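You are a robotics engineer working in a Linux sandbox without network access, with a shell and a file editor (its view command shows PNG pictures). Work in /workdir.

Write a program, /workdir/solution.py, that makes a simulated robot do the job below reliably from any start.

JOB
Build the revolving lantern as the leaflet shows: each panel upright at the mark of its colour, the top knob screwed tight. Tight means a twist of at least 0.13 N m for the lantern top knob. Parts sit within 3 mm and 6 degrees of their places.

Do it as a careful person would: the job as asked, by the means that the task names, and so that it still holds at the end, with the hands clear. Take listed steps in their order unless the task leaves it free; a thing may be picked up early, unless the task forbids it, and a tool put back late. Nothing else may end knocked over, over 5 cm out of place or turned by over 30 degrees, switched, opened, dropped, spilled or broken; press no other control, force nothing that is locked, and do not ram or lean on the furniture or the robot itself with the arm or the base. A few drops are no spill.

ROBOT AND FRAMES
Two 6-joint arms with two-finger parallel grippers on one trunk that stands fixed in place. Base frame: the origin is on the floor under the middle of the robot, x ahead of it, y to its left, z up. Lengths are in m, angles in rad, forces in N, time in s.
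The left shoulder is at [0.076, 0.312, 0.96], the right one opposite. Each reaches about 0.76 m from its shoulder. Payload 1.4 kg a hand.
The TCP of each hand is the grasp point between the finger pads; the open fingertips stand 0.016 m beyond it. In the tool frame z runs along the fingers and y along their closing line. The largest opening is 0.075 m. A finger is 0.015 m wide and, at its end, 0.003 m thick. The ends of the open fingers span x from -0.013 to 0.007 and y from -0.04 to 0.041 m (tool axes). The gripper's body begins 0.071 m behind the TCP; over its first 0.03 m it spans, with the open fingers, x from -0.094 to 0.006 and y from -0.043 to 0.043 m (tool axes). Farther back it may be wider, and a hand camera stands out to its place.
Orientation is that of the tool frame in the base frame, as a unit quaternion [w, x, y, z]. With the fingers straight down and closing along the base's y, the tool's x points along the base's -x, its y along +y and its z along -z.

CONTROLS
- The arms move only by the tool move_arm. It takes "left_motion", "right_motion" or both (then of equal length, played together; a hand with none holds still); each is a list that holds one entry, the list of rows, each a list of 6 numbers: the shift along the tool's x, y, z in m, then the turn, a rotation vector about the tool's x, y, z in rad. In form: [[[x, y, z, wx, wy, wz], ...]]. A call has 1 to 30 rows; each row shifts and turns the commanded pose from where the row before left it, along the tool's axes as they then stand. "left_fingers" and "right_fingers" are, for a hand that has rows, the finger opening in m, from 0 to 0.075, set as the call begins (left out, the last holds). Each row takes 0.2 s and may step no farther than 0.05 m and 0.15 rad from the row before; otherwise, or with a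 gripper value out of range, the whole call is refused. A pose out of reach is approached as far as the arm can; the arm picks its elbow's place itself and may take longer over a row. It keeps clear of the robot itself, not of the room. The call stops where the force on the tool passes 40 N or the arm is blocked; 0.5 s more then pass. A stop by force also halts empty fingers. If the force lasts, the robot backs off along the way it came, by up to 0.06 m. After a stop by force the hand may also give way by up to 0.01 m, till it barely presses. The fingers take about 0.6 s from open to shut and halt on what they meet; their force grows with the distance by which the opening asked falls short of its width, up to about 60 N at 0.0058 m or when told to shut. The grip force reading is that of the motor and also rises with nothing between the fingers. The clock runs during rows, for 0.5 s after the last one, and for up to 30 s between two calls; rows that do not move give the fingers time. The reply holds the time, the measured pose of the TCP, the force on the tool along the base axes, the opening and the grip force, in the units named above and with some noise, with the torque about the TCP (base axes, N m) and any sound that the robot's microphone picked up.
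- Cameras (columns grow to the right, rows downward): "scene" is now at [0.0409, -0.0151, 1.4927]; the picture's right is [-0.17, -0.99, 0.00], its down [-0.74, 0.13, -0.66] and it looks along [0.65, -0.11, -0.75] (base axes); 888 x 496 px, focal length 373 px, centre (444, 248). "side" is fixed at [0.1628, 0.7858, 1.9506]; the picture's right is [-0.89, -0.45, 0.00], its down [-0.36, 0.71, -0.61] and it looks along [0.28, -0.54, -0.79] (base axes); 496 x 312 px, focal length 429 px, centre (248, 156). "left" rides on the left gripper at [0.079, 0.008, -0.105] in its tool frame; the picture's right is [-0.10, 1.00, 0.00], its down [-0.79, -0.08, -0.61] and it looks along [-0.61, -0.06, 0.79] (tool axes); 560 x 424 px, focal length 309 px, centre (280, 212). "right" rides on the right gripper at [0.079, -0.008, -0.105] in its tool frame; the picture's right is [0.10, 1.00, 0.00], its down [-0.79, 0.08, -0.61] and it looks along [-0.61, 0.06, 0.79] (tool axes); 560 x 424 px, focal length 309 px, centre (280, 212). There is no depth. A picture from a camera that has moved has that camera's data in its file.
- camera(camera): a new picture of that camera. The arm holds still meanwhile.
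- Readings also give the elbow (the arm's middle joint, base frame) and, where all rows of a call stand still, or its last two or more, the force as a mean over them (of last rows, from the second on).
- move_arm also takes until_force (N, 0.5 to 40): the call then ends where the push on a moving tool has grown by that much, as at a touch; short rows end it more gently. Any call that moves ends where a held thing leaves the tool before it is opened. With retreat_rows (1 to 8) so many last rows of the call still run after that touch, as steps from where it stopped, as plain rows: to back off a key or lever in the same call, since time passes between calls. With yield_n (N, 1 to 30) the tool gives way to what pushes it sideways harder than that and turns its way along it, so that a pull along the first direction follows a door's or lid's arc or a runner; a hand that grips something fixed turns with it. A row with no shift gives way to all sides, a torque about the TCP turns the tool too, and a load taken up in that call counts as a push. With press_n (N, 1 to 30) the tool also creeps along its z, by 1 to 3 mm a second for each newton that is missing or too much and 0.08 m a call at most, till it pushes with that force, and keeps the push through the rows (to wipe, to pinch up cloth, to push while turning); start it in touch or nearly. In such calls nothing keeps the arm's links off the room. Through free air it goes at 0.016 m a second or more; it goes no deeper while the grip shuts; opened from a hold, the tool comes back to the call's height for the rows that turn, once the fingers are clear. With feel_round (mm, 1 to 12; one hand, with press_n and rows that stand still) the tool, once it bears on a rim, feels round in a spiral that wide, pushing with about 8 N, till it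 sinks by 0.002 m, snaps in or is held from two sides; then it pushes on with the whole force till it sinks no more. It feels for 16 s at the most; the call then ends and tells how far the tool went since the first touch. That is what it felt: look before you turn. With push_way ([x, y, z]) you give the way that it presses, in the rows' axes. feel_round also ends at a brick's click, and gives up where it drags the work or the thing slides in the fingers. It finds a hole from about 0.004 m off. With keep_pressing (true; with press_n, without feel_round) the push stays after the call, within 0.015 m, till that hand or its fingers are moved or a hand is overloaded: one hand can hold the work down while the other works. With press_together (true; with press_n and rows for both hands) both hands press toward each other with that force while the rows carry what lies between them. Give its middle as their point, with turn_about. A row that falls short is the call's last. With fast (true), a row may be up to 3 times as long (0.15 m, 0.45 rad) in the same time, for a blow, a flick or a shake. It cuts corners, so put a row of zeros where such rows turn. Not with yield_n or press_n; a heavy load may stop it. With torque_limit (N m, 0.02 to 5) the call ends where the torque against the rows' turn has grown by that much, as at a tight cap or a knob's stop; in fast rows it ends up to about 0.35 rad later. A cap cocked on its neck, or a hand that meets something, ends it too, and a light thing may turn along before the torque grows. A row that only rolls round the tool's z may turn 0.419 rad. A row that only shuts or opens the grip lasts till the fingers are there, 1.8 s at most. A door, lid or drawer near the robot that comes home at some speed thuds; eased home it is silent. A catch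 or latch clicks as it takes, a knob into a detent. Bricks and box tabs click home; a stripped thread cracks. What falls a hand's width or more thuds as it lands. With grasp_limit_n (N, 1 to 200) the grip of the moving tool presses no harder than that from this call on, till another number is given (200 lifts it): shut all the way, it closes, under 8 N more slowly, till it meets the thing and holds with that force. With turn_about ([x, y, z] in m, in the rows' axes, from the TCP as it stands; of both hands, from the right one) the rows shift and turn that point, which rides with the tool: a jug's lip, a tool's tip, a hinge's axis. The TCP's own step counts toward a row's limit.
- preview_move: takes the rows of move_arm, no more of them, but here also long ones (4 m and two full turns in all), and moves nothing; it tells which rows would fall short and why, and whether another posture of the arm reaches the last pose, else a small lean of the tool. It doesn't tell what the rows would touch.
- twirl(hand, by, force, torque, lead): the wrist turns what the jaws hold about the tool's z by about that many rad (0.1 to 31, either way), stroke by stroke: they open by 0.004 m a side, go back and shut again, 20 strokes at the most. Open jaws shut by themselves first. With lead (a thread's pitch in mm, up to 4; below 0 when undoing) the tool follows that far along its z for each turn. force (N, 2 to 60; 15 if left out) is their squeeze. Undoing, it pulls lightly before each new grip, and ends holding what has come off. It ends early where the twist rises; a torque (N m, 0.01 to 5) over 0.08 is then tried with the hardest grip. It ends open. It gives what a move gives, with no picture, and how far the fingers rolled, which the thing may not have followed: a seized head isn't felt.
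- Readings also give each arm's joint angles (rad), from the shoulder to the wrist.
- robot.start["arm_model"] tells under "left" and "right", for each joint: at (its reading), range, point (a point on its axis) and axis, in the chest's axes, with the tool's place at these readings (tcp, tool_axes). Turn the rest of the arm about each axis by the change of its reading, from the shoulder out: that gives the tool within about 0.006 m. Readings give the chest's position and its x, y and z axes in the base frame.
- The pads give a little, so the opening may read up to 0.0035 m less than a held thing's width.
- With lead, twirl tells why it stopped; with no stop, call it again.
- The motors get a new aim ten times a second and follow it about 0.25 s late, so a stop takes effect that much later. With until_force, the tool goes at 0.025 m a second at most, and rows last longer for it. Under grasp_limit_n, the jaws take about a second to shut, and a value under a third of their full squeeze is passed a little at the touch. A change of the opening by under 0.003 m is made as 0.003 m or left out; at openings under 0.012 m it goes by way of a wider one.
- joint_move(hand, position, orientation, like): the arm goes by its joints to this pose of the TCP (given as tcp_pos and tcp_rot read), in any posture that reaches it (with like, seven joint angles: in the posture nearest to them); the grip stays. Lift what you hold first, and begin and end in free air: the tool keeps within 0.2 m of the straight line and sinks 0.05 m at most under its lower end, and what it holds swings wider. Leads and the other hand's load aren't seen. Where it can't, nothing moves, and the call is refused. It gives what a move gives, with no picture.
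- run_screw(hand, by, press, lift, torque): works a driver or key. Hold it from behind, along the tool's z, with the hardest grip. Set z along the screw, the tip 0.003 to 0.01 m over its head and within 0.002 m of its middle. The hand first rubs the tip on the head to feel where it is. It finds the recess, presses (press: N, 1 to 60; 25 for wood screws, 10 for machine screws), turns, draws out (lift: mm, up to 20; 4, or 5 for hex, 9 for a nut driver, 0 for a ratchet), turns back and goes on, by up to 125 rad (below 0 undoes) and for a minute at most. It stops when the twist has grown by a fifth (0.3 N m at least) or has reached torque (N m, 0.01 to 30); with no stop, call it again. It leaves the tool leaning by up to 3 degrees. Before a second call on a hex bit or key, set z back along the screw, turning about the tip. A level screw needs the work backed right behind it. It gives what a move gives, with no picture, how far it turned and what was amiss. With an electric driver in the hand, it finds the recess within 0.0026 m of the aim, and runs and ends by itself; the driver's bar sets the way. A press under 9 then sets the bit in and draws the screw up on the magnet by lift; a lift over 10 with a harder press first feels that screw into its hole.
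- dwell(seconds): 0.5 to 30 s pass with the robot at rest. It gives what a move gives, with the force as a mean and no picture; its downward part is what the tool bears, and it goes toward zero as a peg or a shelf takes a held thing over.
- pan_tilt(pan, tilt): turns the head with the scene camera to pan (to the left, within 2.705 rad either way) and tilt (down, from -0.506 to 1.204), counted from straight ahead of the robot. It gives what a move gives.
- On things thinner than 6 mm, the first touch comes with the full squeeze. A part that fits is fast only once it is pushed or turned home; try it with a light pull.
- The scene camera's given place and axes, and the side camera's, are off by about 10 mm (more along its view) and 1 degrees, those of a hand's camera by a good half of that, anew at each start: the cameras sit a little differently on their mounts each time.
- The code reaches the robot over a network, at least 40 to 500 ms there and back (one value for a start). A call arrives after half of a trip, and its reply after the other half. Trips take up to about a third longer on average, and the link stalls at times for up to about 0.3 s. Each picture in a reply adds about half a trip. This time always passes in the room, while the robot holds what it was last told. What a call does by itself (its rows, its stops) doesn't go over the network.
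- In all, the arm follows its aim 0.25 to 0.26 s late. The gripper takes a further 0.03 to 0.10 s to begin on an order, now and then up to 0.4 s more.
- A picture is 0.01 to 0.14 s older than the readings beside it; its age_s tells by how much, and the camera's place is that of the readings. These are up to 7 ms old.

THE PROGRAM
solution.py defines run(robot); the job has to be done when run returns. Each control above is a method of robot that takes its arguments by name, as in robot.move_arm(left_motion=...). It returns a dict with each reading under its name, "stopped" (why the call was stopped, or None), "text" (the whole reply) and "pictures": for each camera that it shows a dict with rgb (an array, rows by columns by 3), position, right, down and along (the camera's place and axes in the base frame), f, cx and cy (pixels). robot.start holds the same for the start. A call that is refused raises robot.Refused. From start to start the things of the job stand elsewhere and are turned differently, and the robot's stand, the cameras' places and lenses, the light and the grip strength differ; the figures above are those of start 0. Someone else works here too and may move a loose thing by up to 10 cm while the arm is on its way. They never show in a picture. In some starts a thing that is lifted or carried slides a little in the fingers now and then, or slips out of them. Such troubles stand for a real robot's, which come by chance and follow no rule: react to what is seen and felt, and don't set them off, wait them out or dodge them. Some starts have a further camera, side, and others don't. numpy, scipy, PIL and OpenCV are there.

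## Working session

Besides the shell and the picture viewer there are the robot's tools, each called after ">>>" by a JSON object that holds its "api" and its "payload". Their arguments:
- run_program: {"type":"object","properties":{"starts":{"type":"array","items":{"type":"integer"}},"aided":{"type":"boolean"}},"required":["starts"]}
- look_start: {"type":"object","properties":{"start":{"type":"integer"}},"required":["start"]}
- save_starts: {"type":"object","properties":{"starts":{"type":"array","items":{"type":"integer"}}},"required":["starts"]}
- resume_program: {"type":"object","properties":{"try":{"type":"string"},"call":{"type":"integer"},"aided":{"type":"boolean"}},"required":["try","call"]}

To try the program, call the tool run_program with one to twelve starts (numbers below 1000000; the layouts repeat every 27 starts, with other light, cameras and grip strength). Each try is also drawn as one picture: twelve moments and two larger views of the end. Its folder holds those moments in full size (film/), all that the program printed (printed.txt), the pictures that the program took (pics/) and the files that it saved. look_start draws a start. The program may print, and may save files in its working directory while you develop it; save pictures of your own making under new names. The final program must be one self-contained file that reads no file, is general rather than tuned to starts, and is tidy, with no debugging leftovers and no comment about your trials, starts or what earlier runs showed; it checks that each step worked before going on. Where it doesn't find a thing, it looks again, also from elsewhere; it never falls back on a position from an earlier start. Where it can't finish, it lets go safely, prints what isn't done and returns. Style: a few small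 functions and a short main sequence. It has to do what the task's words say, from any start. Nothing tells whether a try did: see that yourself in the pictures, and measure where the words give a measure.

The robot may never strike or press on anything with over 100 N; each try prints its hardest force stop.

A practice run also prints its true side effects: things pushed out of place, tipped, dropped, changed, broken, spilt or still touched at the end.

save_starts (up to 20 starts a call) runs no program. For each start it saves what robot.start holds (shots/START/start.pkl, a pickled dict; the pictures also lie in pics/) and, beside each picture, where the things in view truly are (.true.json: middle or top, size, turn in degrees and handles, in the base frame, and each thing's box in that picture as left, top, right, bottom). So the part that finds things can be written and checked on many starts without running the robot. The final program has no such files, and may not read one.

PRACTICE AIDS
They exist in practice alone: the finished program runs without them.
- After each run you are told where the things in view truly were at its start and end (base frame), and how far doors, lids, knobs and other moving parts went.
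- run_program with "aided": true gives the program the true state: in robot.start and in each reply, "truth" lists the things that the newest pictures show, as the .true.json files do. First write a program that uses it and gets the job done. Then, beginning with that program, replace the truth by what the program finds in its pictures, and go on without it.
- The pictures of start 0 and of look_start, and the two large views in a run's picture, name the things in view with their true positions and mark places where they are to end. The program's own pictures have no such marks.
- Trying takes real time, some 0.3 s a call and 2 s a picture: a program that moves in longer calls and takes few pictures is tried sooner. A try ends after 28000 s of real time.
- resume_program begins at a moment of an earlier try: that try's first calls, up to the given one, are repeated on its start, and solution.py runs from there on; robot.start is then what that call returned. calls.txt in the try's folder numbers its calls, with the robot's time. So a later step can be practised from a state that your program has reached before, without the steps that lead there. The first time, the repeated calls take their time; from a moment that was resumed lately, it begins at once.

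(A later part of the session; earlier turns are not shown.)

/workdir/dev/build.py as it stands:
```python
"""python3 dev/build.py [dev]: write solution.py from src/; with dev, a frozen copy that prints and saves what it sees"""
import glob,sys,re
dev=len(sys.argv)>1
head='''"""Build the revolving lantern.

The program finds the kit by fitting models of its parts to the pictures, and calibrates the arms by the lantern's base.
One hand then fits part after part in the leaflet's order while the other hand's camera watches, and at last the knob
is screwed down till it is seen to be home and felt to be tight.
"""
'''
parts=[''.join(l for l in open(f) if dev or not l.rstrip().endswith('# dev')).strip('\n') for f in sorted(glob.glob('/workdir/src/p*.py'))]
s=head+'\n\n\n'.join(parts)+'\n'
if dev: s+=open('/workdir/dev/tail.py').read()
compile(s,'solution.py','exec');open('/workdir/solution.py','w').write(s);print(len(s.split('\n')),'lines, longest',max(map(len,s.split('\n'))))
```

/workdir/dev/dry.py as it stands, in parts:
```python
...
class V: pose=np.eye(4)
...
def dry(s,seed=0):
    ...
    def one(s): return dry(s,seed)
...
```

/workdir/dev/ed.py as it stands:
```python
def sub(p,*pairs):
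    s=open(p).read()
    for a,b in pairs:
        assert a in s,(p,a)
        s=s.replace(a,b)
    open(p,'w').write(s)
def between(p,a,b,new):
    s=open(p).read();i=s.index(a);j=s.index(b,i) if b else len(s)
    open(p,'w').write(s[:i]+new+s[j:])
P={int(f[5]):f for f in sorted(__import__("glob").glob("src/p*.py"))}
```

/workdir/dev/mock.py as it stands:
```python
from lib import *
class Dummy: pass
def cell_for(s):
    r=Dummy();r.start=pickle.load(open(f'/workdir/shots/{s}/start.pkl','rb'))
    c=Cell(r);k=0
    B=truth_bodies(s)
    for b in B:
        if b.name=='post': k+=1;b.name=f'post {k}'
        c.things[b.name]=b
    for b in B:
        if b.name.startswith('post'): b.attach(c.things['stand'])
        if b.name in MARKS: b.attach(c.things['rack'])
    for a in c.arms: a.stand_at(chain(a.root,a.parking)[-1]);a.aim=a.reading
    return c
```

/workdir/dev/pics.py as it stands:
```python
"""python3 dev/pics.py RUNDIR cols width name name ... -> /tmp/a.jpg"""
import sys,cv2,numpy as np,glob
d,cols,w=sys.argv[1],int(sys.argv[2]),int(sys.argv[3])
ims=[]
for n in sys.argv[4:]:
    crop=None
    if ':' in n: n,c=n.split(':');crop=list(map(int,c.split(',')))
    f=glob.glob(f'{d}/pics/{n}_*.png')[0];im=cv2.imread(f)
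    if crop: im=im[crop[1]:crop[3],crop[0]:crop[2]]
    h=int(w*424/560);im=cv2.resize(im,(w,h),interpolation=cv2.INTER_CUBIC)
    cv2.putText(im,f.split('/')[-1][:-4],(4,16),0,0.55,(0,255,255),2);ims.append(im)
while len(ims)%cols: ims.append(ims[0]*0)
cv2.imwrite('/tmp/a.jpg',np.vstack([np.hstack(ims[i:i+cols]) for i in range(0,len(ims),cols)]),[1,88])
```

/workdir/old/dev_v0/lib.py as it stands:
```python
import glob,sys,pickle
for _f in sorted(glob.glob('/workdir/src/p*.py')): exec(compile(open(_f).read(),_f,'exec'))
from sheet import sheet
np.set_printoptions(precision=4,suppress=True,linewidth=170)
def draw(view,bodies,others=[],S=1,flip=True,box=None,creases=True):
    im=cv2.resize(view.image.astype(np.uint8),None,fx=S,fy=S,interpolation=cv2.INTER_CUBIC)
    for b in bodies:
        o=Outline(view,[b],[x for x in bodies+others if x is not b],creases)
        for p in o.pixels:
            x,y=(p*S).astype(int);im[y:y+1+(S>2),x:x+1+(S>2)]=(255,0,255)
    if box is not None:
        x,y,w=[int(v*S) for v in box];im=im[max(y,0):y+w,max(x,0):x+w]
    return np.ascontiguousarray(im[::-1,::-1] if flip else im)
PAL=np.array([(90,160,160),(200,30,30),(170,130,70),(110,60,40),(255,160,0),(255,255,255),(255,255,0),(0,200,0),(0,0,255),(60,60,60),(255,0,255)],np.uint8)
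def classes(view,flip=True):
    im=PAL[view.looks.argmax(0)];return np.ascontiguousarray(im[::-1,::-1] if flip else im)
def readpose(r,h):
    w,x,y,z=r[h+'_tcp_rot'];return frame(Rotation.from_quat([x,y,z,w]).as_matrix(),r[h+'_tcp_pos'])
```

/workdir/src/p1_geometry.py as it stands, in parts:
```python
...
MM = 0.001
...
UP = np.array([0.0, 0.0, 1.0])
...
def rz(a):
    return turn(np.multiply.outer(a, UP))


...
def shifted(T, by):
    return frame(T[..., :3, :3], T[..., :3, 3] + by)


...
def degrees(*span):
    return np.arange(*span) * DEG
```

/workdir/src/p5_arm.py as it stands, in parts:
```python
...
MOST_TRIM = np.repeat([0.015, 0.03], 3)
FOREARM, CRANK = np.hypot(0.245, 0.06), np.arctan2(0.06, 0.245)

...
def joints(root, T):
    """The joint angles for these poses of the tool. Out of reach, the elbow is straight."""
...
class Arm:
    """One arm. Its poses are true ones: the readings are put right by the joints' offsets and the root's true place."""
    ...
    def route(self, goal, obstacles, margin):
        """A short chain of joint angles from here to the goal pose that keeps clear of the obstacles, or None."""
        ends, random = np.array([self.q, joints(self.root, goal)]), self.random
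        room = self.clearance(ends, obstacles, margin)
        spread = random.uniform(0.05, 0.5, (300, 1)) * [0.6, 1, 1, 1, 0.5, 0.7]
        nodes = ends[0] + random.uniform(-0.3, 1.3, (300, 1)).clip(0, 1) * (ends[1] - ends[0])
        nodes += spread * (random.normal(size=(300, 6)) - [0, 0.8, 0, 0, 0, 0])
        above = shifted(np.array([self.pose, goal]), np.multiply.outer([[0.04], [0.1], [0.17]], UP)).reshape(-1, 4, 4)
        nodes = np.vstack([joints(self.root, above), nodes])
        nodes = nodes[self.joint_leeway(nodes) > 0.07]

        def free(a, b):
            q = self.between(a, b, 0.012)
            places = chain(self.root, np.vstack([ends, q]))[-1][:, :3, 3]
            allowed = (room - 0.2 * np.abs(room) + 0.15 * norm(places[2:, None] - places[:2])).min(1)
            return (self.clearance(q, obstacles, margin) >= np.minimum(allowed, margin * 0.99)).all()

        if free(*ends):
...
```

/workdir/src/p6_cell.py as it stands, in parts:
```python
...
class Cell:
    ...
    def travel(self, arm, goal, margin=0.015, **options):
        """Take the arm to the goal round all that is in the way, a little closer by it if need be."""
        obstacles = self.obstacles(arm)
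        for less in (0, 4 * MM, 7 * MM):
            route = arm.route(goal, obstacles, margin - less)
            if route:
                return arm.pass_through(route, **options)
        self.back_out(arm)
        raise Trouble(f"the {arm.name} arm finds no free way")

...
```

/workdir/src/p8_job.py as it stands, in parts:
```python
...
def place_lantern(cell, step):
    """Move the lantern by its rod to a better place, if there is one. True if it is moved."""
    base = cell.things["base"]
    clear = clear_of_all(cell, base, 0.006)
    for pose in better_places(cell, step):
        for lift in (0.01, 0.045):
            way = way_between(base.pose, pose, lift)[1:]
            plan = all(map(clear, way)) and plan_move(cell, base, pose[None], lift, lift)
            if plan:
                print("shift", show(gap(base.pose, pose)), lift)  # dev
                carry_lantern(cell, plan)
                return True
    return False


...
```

View /workdir/runs/039_start162/film.png

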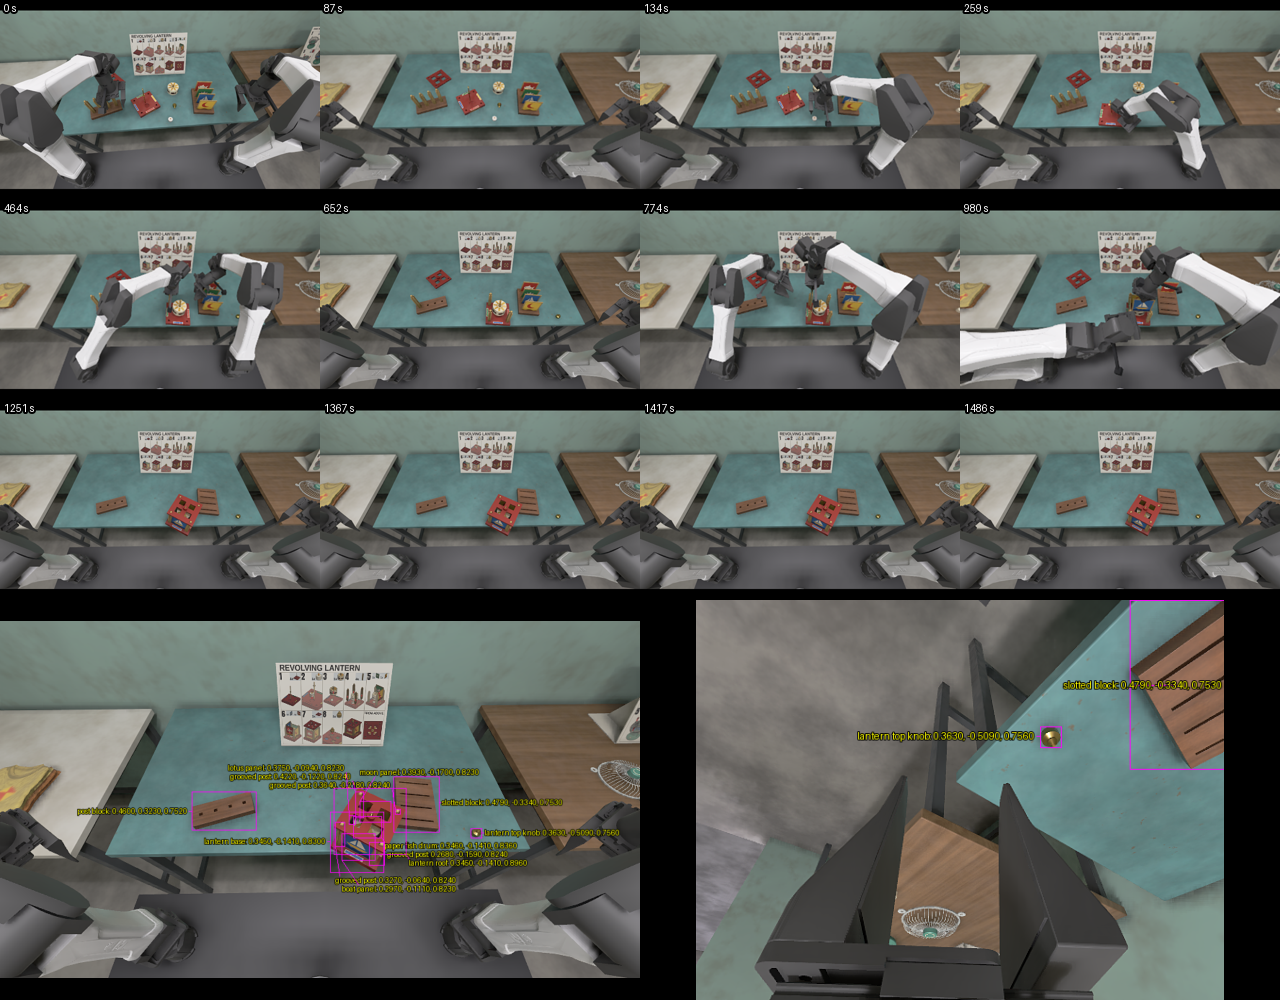

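View /workdir/runs/039_start106/film.png

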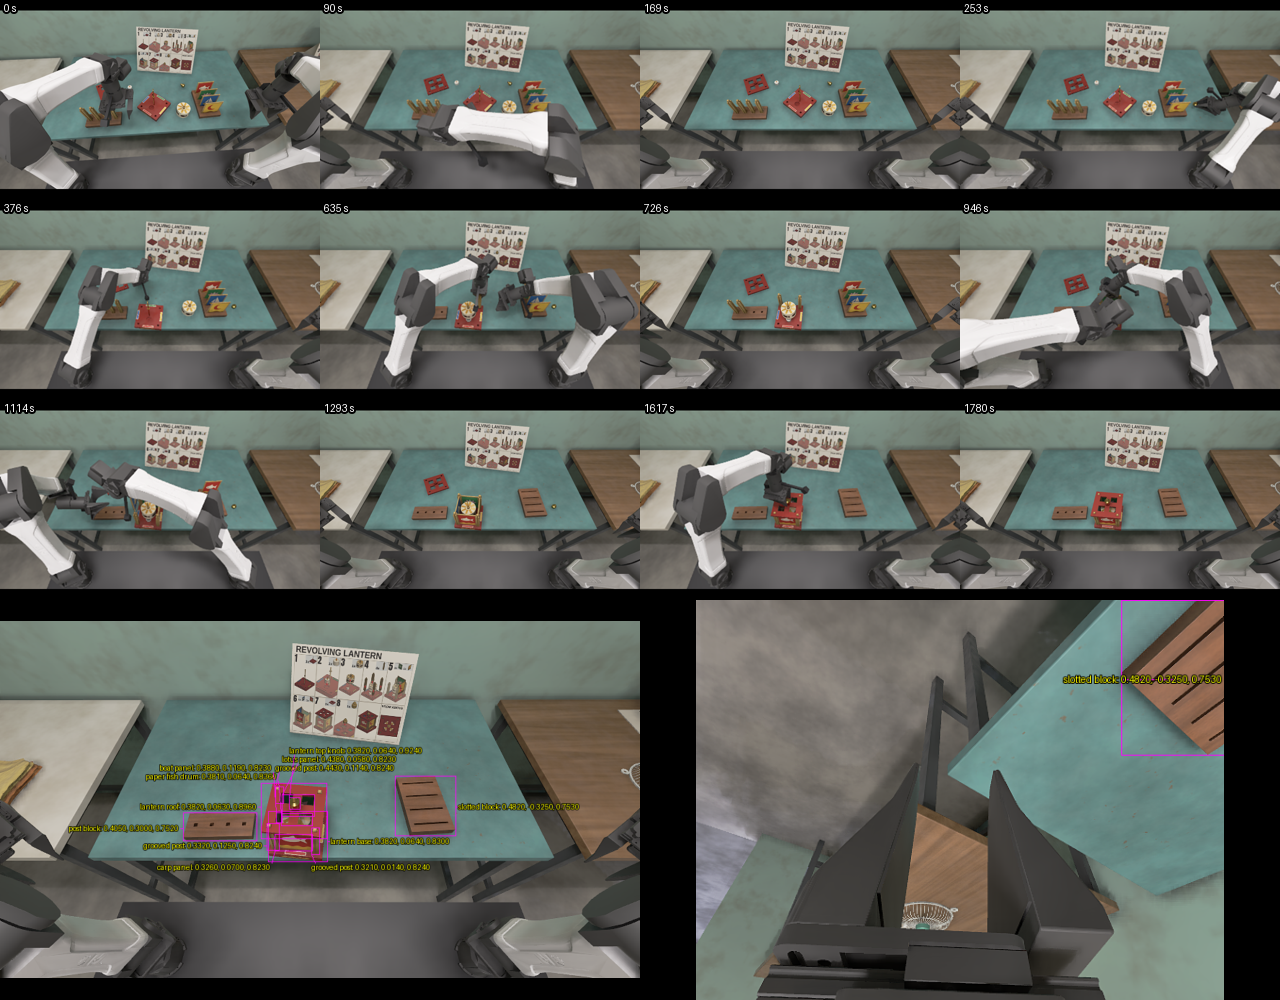

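```bash
cd /workdir; d=runs/039_start162; python3 dev/pics.py $d 4 480 621 622 625:280,100,700,420 627 638 640 641 646:280,100,700,420 648 650 652 653 681 682 688 699; cp /tmp/a.jpg /tmp/b.jpg; python3 dev/pics.py runs/039_start106 2 480 $(ls runs/039_start106/pics | grep png | sort -n | grep -v scene | cut -d_ -f1 | tail -60 | sed -n '1p;12p;24p;36p'); sed -n 570,612p $d/calls.txt | awk '{printf "%s:%s:%s ",$1,$2,substr($4,1,1)}'
```

```text
570:1111.3:m 571:1111.5:c 572:1112.0:c 573:1120.7:m 574:1124.1:m 575:1124.3:c 576:1130.2:m 577:1130.5:c 578:1132.0:m 579:1134.3:m 580:1136.3:m 581:1138.3:m 582:1140.3:m 583:1141.5:m 584:1142.9:m 585:1144.1:m 586:1145.3:m 587:1150.2:m 588:1150.5:c 589:1155.6:m 590:1155.9:c 591:1156.4:c 592:1163.8:m 593:1165.0:m 594:1169.1:m 595:1175.6:m 596:1175.8:c 597:1179.8:m 598:1180.1:c 599:1187.5:m 600:1187.8:c 601:1194.9:m 602:1195.1:c 603:1195.7:c 604:1199.4:m 605:1201.6:m 606:1201.9:c 607:1202.4:c 608:1206.5:m 609:1208.4:m 610:1209.5:m 611:1210.5:m 612:1211.5:m 
```

View /tmp/b.jpg

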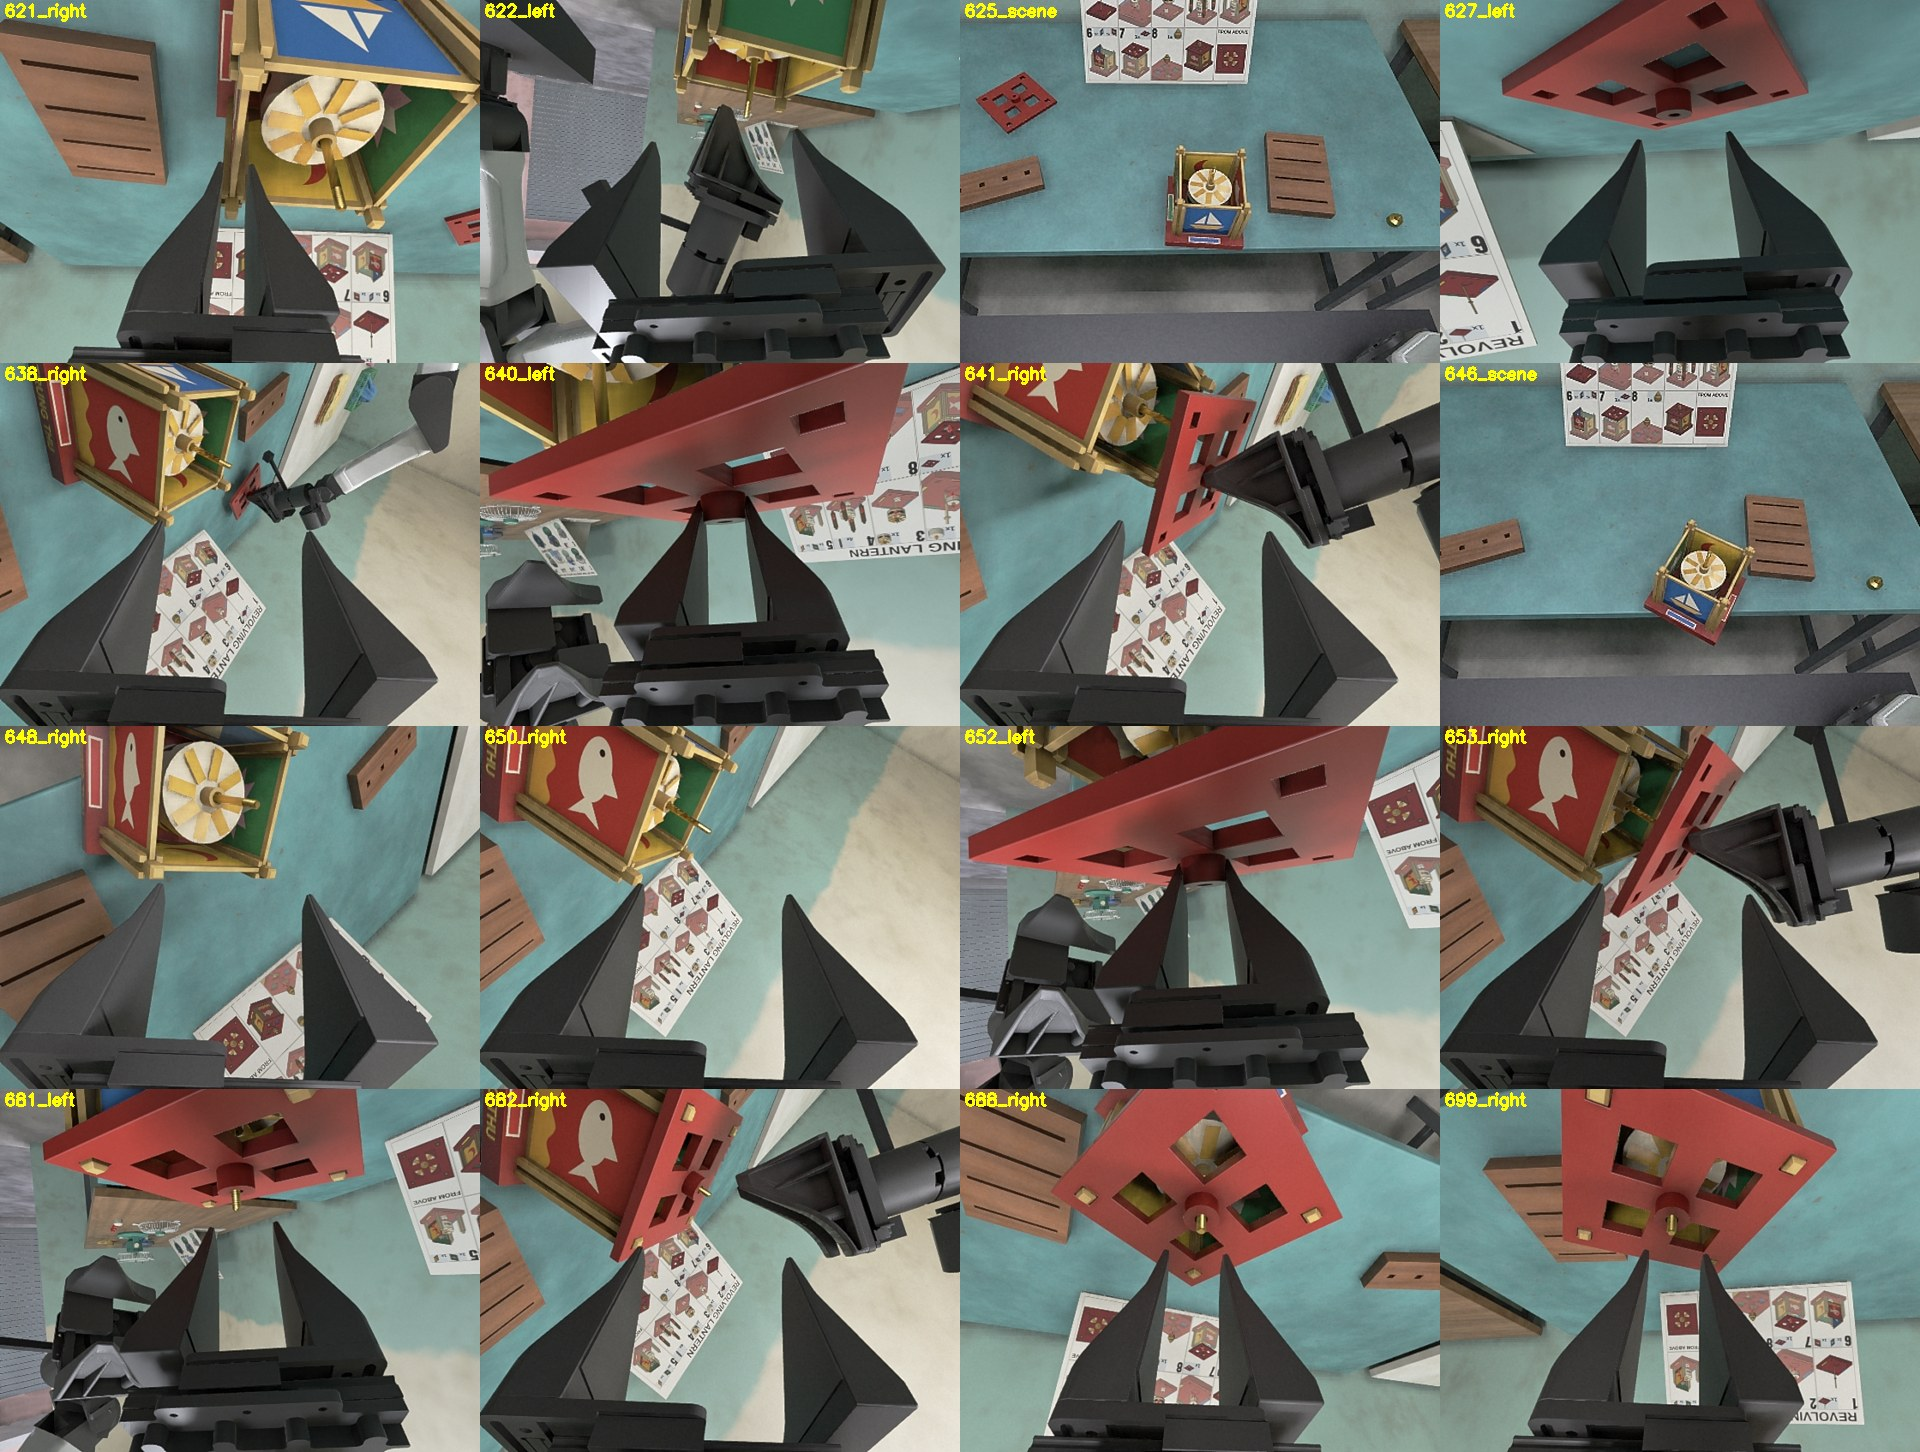

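View /tmp/a.jpg

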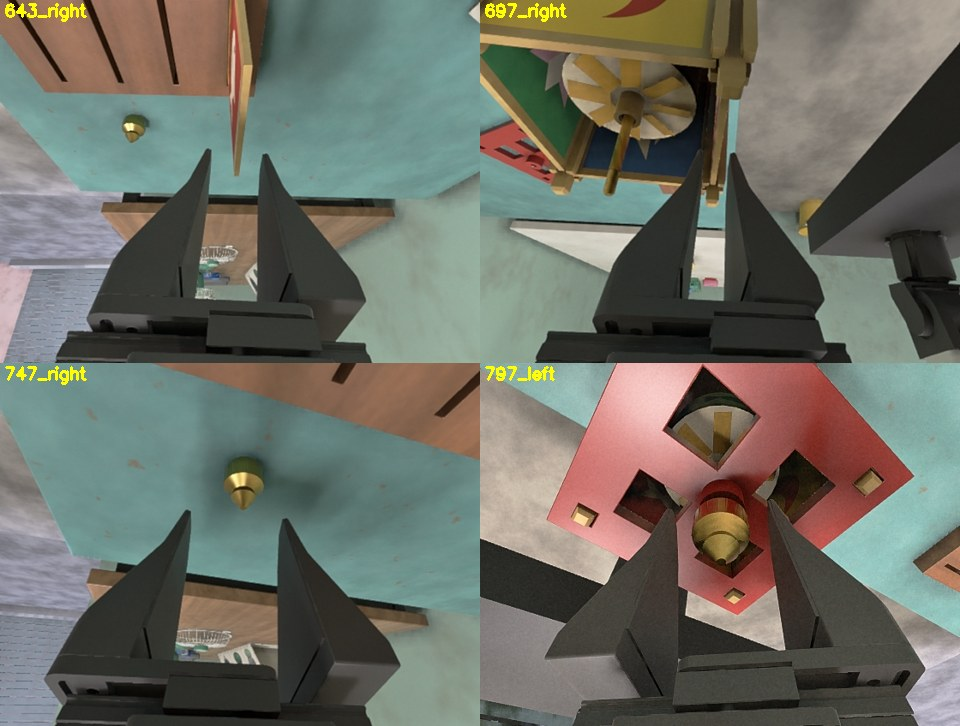

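```bash
cd /workdir; python3 - <<'E'
import sys;sys.path.insert(0,'dev')
from ed import *
sub(P[6],('''        """Take the arm to the goal round all that is in the way, a little closer by it if need be."""
        obstacles = self.obstacles(arm)
        for less in (0, 4 * MM, 7 * MM):
            route = arm.route(goal, obstacles, margin - less)
''','''        """Take the arm to the goal round all that is in the way: wider with a load, which sags, and closer if need be."""
        obstacles = self.obstacles(arm)
        for more in (20, 10, 0, -4, -7)[0 if arm.held else 2:]:
            route = arm.route(goal, obstacles, margin + more * MM)
'''))
sub(P[5],('''        above = shifted(np.array([self.pose, goal]), np.multiply.outer([[0.04], [0.1], [0.17]], UP)).reshape(-1, 4, 4)
        nodes = np.vstack([joints(self.root, above), nodes])
''','''        nodes = np.vstack([*(joints(self.root, shifted(T, WAYS_OUT)) for T in (self.pose, goal)), nodes])
'''),
('''FOREARM, CRANK =''','''WAYS_OUT = np.vstack([np.outer([0.04, 0.1, 0.17], UP), rz(degrees(0, 360, 60)) @ (0.05, 0, 0.05)])
FOREARM, CRANK ='''))
sub(P[8],('''    """Move the lantern by its rod to a better place, if there is one. True if it is moved."""
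    base = cell.things["base"]
''','''    """Move the lantern to a better place, if there is one and the roof does not cover its rod. True if it is moved."""
    base = cell.things["base"]
    if cell.things["roof"].parent is base:
        return False
'''))
E
cd dev; cat > _u.py <<'E'
from dry import *
_r=Arm.route;LOG=[]
def route(self,goal,ob,margin):
    t=time.time();r=_r(self,goal,ob,margin)
    if self.held: LOG.append(f"{self.held.name}:{margin*1e3:.0f}{'' if r else 'X'}/{len(r or [])}/{time.time()-t:.1f}s")
    return r
Arm.route=route
for s in eval(sys.argv[1]): LOG.clear();print(dry(s));print('   ',*LOG,flush=True)
E
export OMP_NUM_THREADS=1; (timeout 150 python3 _u.py '[79,8]' > /tmp/u1.txt &) ; timeout 150 python3 _u.py '[0,16]' > /tmp/u2.txt; sleep 5; cat /tmp/u1.txt /tmp/u2.txt
```

```text
79 edge 0.33: re-knob*; re-knob; shift[  1 -10  36]; at [0.4  0.06] -5; shift[18  2  0]; tilt red 3; at [ 0.4  -0.12] -5; arc 31 |  | 69s
    knob:35/3/1.2s knob:35/3/0.1s light:32/5/19.8s drum:32/3/0.3s post 1:32/3/0.6s post 2:32/3/0.4s post 3:32/3/1.2s post 4:32/3/2.7s green:32/4/1.9s yellow:32/3/0.6s blue:32/3/0.6s red:32/3/2.8s roof:32/3/0.5s knob:32/3/0.8s
8 edge 0.26: re-knob; shift[ -9  14 -13]; at [ 0.34 -0.04] -5; at [ 0.34 -0.04] -5; arc 31 |  | 52s
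    knob:35/3/4.5s light:32/3/0.5s drum:32/3/1.0s post 1:32/3/0.3s post 2:32/4/2.9s post 3:32/3/1.1s post 4:32/3/0.4s green:32/4/1.2s yellow:32/3/2.7s blue:32/3/0.5s red:32/3/0.3s roof:32/3/1.6s knob:32/3/1.0s
0 edge 0.31: re-knob; shift[ -5  -9 -33]; at [0.38 0.06] -5; shift[15  1  0]; tilt red 3; at [ 0.38 -0.09] -5; arc 31 |  | 72s
    knob:35/3/10.7s light:32/3/3.7s drum:32/3/0.4s post 1:32/3/1.0s post 2:32/3/0.5s post 3:32/3/1.3s post 4:32/3/2.7s green:32/3/0.2s yellow:32/3/0.3s blue:32/3/0.7s red:32/3/0.9s roof:32/3/0.6s knob:32/3/1.1s
16 edge 0.37: re-knob*; re-knob; shift[  9 -11 -21]; at [ 0.45 -0.06] -5; tilt red 7; at [ 0.45 -0.06] -5; arc 6 | green=0.02 | 66s
    knob:35/3/0.5s knob:35/3/0.0s light:32/5/7.4s drum:32/3/0.5s post 1:32/3/0.8s post 2:32/3/0.9s post 3:32/3/0.8s post 4:32/4/4.4s green:32/4/1.3s yellow:32/3/0.6s blue:32/3/2.0s red:32/4/2.4s roof:32/3/1.0s knob:32/3/0.9s
```

```bash
cd /workdir; python3 dev/build.py; cp solution.py old/solution_040.py; rm -rf old/src_l; cp -r src old/src_l; md5sum solution.py
```

```text
2113 lines, longest 125
79773758f6a7d13fda5382bc6b2b4530  solution.py
```

>>> {"api": "run_program", "payload": {"starts": [189,149,154,173]}}

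```text
start 189: the program ran to its end; ended at 1533 s after 652 calls; force stops 0; side effects: none; picture: runs/040_start189/film.png
truly, at the start (base frame, m): lantern base middle [0.485, 0.062, 0.83], turned -62.0 degrees; battery tea light middle [0.353, -0.097, 0.755], turned 109.0 degrees; paper fish drum middle [0.589, -0.144, 0.774], turned -162.0 degrees; grooved post middle [0.438, 0.391, 0.824], turned -72.0 degrees; grooved post middle [0.453, 0.345, 0.824], turned -72.0 degrees; grooved post middle [0.468, 0.3, 0.824], turned -72.0 degrees; grooved post middle [0.482, 0.254, 0.824], turned -72.0 degrees; carp panel middle [0.553, -0.344, 0.805], turned -97.0 degrees; moon panel middle [0.404, -0.325, 0.805], turned -97.0 degrees; lotus panel middle [0.5, -0.337, 0.805], turned -97.0 degrees; boat panel middle [0.454, -0.331, 0.805], turned -97.0 degrees; lantern roof middle [0.71, 0.321, 0.752], turned -47.0 degrees; lantern top knob middle [0.448, -0.138, 0.753], turned -6.0 degrees; slotted block middle [0.477, -0.334, 0.753], turned -97.0 degrees; post block middle [0.46, 0.323, 0.752], turned -72.0 degrees
truly, at the end (base frame, m): lantern base middle [0.384, -0.063, 0.83], turned -95.0 degrees; battery tea light middle [0.358, -0.061, 0.773], turned -4.0 degrees; paper fish drum middle [0.385, -0.063, 0.836], turned -161.0 degrees; grooved post middle [0.324, -0.115, 0.824], turned 175.0 degrees; grooved post middle [0.333, -0.003, 0.824], turned 175.0 degrees; grooved post middle [0.445, -0.012, 0.824], turned -95.0 degrees; grooved post middle [0.435, -0.124, 0.824], turned -95.0 degrees; carp panel middle [0.329, -0.058, 0.823], turned -95.0 degrees; moon panel middle [0.38, -0.119, 0.823], turned -5.0 degrees; lotus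 panel middle [0.44, -0.068, 0.823], turned -96.0 degrees; boat panel middle [0.39, -0.007, 0.823], turned -5.0 degrees; lantern roof middle [0.384, -0.064, 0.896], turned -95.0 degrees; lantern top knob middle [0.448, -0.17, 0.756], turned 107.0 degrees; post block middle [0.46, 0.323, 0.752], turned -72.0 degrees; slotted block middle [0.477, -0.334, 0.753], turned -97.0 degrees
Trying again: the right arm finds no free way.
Trying again: the knob is out of reach.
Trying again: the knob is out of reach.
Trying again: the knob is out of reach.
Trying again: the knob is out of reach.
Trying again: the knob is out of reach.
Trying again: the knob is out of reach.
Trying again: the knob is out of reach.
Trying again: the knob is out of reach.
Trying again: the knob is out of reach.
Trying again: the knob is out of reach.
Not done: fitting knob, tightening the knob.

start 149: the program ran to its end; ended at 1887 s after 863 calls; force stops 0; side effects: none; picture: runs/040_start149/film.png
truly, at the start (base frame, m): lantern base middle [0.475, -0.008, 0.83], turned 11.0 degrees; battery tea light middle [0.274, 0.098, 0.755], turned -28.0 degrees; paper fish drum middle [0.414, -0.171, 0.774], turned -172.0 degrees; grooved post middle [0.358, 0.341, 0.824], turned -110.0 degrees; grooved post middle [0.342, 0.296, 0.824], turned -110.0 degrees; grooved post middle [0.326, 0.251, 0.824], turned -110.0 degrees; grooved post middle [0.309, 0.206, 0.824], turned -110.0 degrees; carp panel middle [0.48, -0.38, 0.805], turned -90.0 degrees; moon panel middle [0.33, -0.381, 0.805], turned -90.0 degrees; lotus panel middle [0.426, -0.38, 0.805], turned -90.0 degrees; boat panel middle [0.38, -0.38, 0.805], turned -90.0 degrees; lantern roof middle [0.6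, 0.298, 0.752], turned -19.0 degrees; lantern top knob middle [0.55, -0.374, 0.753], turned -69.0 degrees; post block middle [0.334, 0.273, 0.752], turned -110.0 degrees; slotted block middle [0.403, -0.38, 0.753], turned -90.0 degrees; lantern leaflet middle [0.714, -0.127, 0.873], turned -82.0 degrees
truly, at the end (base frame, m): lantern base middle [0.322, -0.023, 0.83], turned -6.0 degrees; battery tea light middle [0.319, -0.049, 0.773], turned -48.0 degrees; paper fish drum middle [0.323, -0.023, 0.836], turned -119.0 degrees; grooved post middle [0.373, -0.085, 0.824], turned 174.0 degrees; grooved post middle [0.261, -0.074, 0.824], turned 174.0 degrees; grooved post middle [0.272, 0.038, 0.824], turned 175.0 degrees; grooved post middle [0.384, 0.027, 0.824], turned -96.0 degrees; carp panel middle [0.317, -0.08, 0.823], turned -6.0 degrees; moon panel middle [0.378, -0.029, 0.823], turned 85.0 degrees; lotus panel middle [0.328, 0.032, 0.823], turned -6.0 degrees; boat panel middle [0.267, -0.018, 0.823], turned 84.0 degrees; lantern roof middle [0.322, -0.023, 0.896], turned -96.0 degrees; lantern top knob middle [0.322, -0.023, 0.924], turned 28.0 degrees; slotted block middle [0.403, -0.38, 0.753], turned -90.0 degrees; post block middle [0.334, 0.273, 0.752], turned -110.0 degrees
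Trying again: a post leans.
Trying again: a post leans.
Trying again: the roof has slipped out of the fingers.
The lantern is built and its knob is tight.

start 154: the program ran to its end; ended at 921 s after 408 calls; force stops 0; side effects: none; picture: runs/040_start154/film.png
truly, at the start (base frame, m): lantern base middle [0.522, 0.173, 0.83], turned -11.0 degrees; battery tea light middle [0.557, 0.047, 0.755], turned 62.0 degrees; paper fish drum middle [0.319, 0.236, 0.774], turned 76.0 degrees; grooved post middle [0.322, 0.485, 0.824], turned -62.0 degrees; grooved post middle [0.345, 0.443, 0.824], turned -62.0 degrees; grooved post middle [0.368, 0.401, 0.824], turned -62.0 degrees; grooved post middle [0.391, 0.359, 0.824], turned -62.0 degrees; carp panel middle [0.489, -0.209, 0.805], turned -90.0 degrees; moon panel middle [0.339, -0.21, 0.805], turned -90.0 degrees; lotus panel middle [0.435, -0.21, 0.805], turned -90.0 degrees; boat panel middle [0.389, -0.21, 0.805], turned -90.0 degrees; lantern roof middle [0.56, 0.395, 0.752], turned 173.0 degrees; lantern top knob middle [0.405, -0.073, 0.753], turned -5.0 degrees; post block middle [0.356, 0.422, 0.752], turned -62.0 degrees; slotted block middle [0.412, -0.21, 0.753], turned -90.0 degrees
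truly, at the end (base frame, m): lantern base middle [0.334, -0.037, 0.83], turned -5.0 degrees; battery tea light middle [0.333, -0.062, 0.773], turned -167.0 degrees; paper fish drum middle [0.335, -0.037, 0.836], turned 40.0 degrees; grooved post middle [0.322, 0.485, 0.824], turned -62.0 degrees; grooved post middle [0.417, 0.136, 0.749], turned -129.0 degrees; grooved post middle [0.283, 0.024, 0.824], turned -94.0 degrees; grooved post middle [0.395, 0.015, 0.824], turned -96.0 degrees; carp panel middle [0.489, -0.209, 0.805], turned -90.0 degrees; moon panel middle [0.339, -0.21, 0.805], turned -90.0 degrees; lotus panel middle [0.435, -0.21, 0.805], turned -90.0 degrees; boat panel middle [0.389, -0.21, 0.805], turned -90.0 degrees; lantern roof middle [0.56, 0.395, 0.752], turned 173.0 degrees; lantern top knob middle [0.375, -0.407, 0.756], turned -11.0 degrees; post block middle [0.356, 0.422, 0.752], turned -62.0 degrees
Trying again: the knob has slipped out of the fingers.
Trying again: a post leans.
Trying again: the tip is not where it was.
Trying again: the tip is not where it was.
Trying again: the post 3 is not back in its block.
Trying again: the tip is not where it was.
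Trying again: the tip is not where it was.
Trying again: the tip is not where it was.
Trying again: the tip is not where it was.
Trying again: the tip is not where it was.
Not done: fitting post 3, fitting post 4, fitting green, fitting yellow, fitting blue, fitting red, fitting roof, fitting knob, tightening the knob.

start 173: the program ran to its end; ended at 1627 s after 652 calls; force stops 0; side effects: none; picture: runs/040_start173/film.png
truly, at the start (base frame, m): lantern base middle [0.549, 0.019, 0.83], turned 135.0 degrees; battery tea light middle [0.371, 0.294, 0.755], turned -93.0 degrees; paper fish drum middle [0.509, -0.171, 0.774], turned -122.0 degrees; grooved post middle [0.452, 0.329, 0.824], turned -80.0 degrees; grooved post middle [0.46, 0.282, 0.824], turned -80.0 degrees; grooved post middle [0.469, 0.234, 0.824], turned -80.0 degrees; grooved post middle [0.478, 0.187, 0.824], turned -80.0 degrees; carp panel middle [0.552, -0.437, 0.805], turned -122.0 degrees; moon panel middle [0.425, -0.357, 0.805], turned -122.0 degrees; lotus panel middle [0.507, -0.409, 0.805], turned -122.0 degrees; boat panel middle [0.468, -0.384, 0.805], turned -122.0 degrees; lantern roof middle [0.707, 0.273, 0.752], turned -115.0 degrees; lantern top knob middle [0.716, -0.115, 0.753], turned -63.0 degrees; post block middle [0.465, 0.258, 0.752], turned -80.0 degrees; slotted block middle [0.487, -0.396, 0.753], turned -122.0 degrees
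truly, at the end (base frame, m): lantern base middle [0.386, -0.089, 0.83], turned 175.0 degrees; battery tea light middle [0.389, -0.063, 0.773], turned -137.0 degrees; paper fish drum middle [0.386, -0.089, 0.836], turned -160.0 degrees; grooved post middle [0.336, -0.029, 0.824], turned -93.0 degrees; grooved post middle [0.447, -0.039, 0.824], turned -94.0 degrees; grooved post middle [0.437, -0.15, 0.824], turned -95.0 degrees; grooved post middle [0.325, -0.14, 0.824], turned 175.0 degrees; carp panel middle [0.571, -0.404, 0.817], turned -124.0 degrees; moon panel middle [0.427, -0.356, 0.805], turned -123.0 degrees; lotus panel middle [0.382, -0.145, 0.823], turned 175.0 degrees; boat panel middle [0.331, -0.085, 0.823], turned -95.0 degrees; lantern roof middle [0.707, 0.273, 0.752], turned -115.0 degrees; lantern top knob middle [0.359, -0.505, 0.756], turned -110.0 degrees; slotted block middle [0.487, -0.396, 0.753], turned -123.0 degrees
Trying again: the base is not to be seen where it was.
Trying again: the right arm stopped: stopped in row 7 (right hand): the arm was blocked (hand on something outside); the commanded pose is now the measured one.
Trying again: the yellow is not where it was.
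Trying again: the blue was not between the fingers.
Trying again: the blue is nowhere to be seen.
Trying again: the blue is nowhere to be seen.
Trying again: the blue is out of reach.
Trying again: the blue is out of reach.
Trying again: the blue is out of reach.
Trying again: the blue is out of reach.
Trying again: the blue is out of reach.
Trying again: the blue is out of reach.
Trying again: the blue is out of reach.
Not done: fitting blue, fitting red, fitting roof, fitting knob, tightening the knob.
```

```bash
cd /workdir; for s in 189 154 173; do d=runs/040_start$s; echo $s; ls $d/pics | grep png | sort -n | tr '\n' ' ' | sed 's/.png//g; s/_left/L/g; s/_right/R/g; s/_scene/S/g'; echo; done
```

```text
189
000L 000R 000S 000_side 005S 008L 010L 013L 016L 018L 023R 025R 029R 032R 036R 039S 040S 043L 047R 052L 056R 059R 061R 064R 066S 067S 069R 085R 089L 109L 113R 123L 127R 128L 131R 132L 141R 142L 147S 149R 165R 167R 176L 178R 179L 183R 184L 186R 187L 190R 191L 193R 194L 204R 205L 213R 214L 218S 220L 227L 230R 232L 233R 236L 237R 240L 241R 252L 253R 256S 258L 266L 268R 271L 272R 275L 276R 279L 280R 295L 296R 299S 301L 308L 311R 314L 315R 318L 319R 321L 322R 324L 325R 335L 336R 340S 342L 349L 352R 355L 356R 359L 360R 373L 374R 380S 382R 389R 391L 393R 394L 397R 398L 402R 403L 408R 409L 417R 418L 433R 434L 438S 440R 447R 449L 451R 452L 455R 456L 463R 464L 472R 473L 488R 489L 493S 495R 502R 504L 506R 507L 510R 511L 519R 520L 529R 530L 542R 543L 546S 548R 557R 559L 561R 562L 565R 566L 568R 569L 579R 580L 591R 592L 605R 606L 610S 612L 621R 623L 624R 627L 628R 630L 631R 637L 638R 657L 658R 675L 676R 690L 691R 694S 695S 696S 697S 698S 699S 700S 701S 702S 703S 
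154
000L 000R 000S 000_side 005S 008L 011L 015L 017L 022L 028R 031R 035R 038R 042R 046S 047S 050L 054R 058L 061L 063L 067R 070R 072S 073S 075R 086R 088R 094L 098S 100L 103S 105R 122R 126L 146R 150L 160R 163L 164R 168L 169R 171L 172R 185L 186R 190S 192R 194R 207L 210R 211L 214R 215L 217R 218L 220R 221L 224R 225L 234R 235L 243R 244L 247S 249R 252L 259L 262R 264L 265R 268L 269R 277L 278R 282S 284R 287L 294L 296R 299L 300R 303L 304R 322L 323R 327S 329R 331R 334L 342L 344R 348L 349R 354S 356R 358R 360S 362R 364R 366S 376L 378L 380L 382L 384L 386S 388L 391R 393S 395L 398R 400S 402L 405R 407S 409L 412R 414S 416L 419R 421S 423L 433L 449L 
173
000L 000R 000S 000_side 005S 008L 010L 014S 017L 020L 024L 027L 031L 035R 039R 043R 046R 050R 053S 054S 057L 061R 066L 070R 074L 078R 080S 081S 083R 098R 101R 103R 109S 111R 128R 130R 133R 151R 154L 175R 179L 189R 191L 192R 195L 196R 208L 209R 212S 214R 222L 225R 226L 229R 230L 232R 233L 236R 237L 244R 245L 254R 255L 258S 260R 278R 281L 289L 292R 294L 295R 298L 299R 302L 303R 306L 307R 309L 310R 322L 323R 327S 329L 336L 338R 340L 341R 344L 345R 348L 349R 352L 353R 356L 357R 378L 379R 382L 383R 386L 387R 390L 391R 404L 405R 408S 410L 417L 419R 421L 422R 425L 426R 429L 430R 443L 444R 447S 449L 457L 459R 461L 462R 465L 466R 480L 481R 484S 486R 493R 496L 498R 499L 502R 503L 506R 507L 516R 517L 524R 525L 539R 540L 543S 545R 547R 549S 551R 557R 559L 561R 562L 564R 565L 571R 572L 583R 584L 598R 599L 602S 604R 612R 614R 616R 619R 624L 628S 630L 633L 636R 639R 641R 644R 646R 650R 654L 657S 660L 662L 666R 669R 671R 673R 675R 678R 683L 686S 689L 691L 695R 697S 698S 699S 700S 701S 702S 703S 
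```

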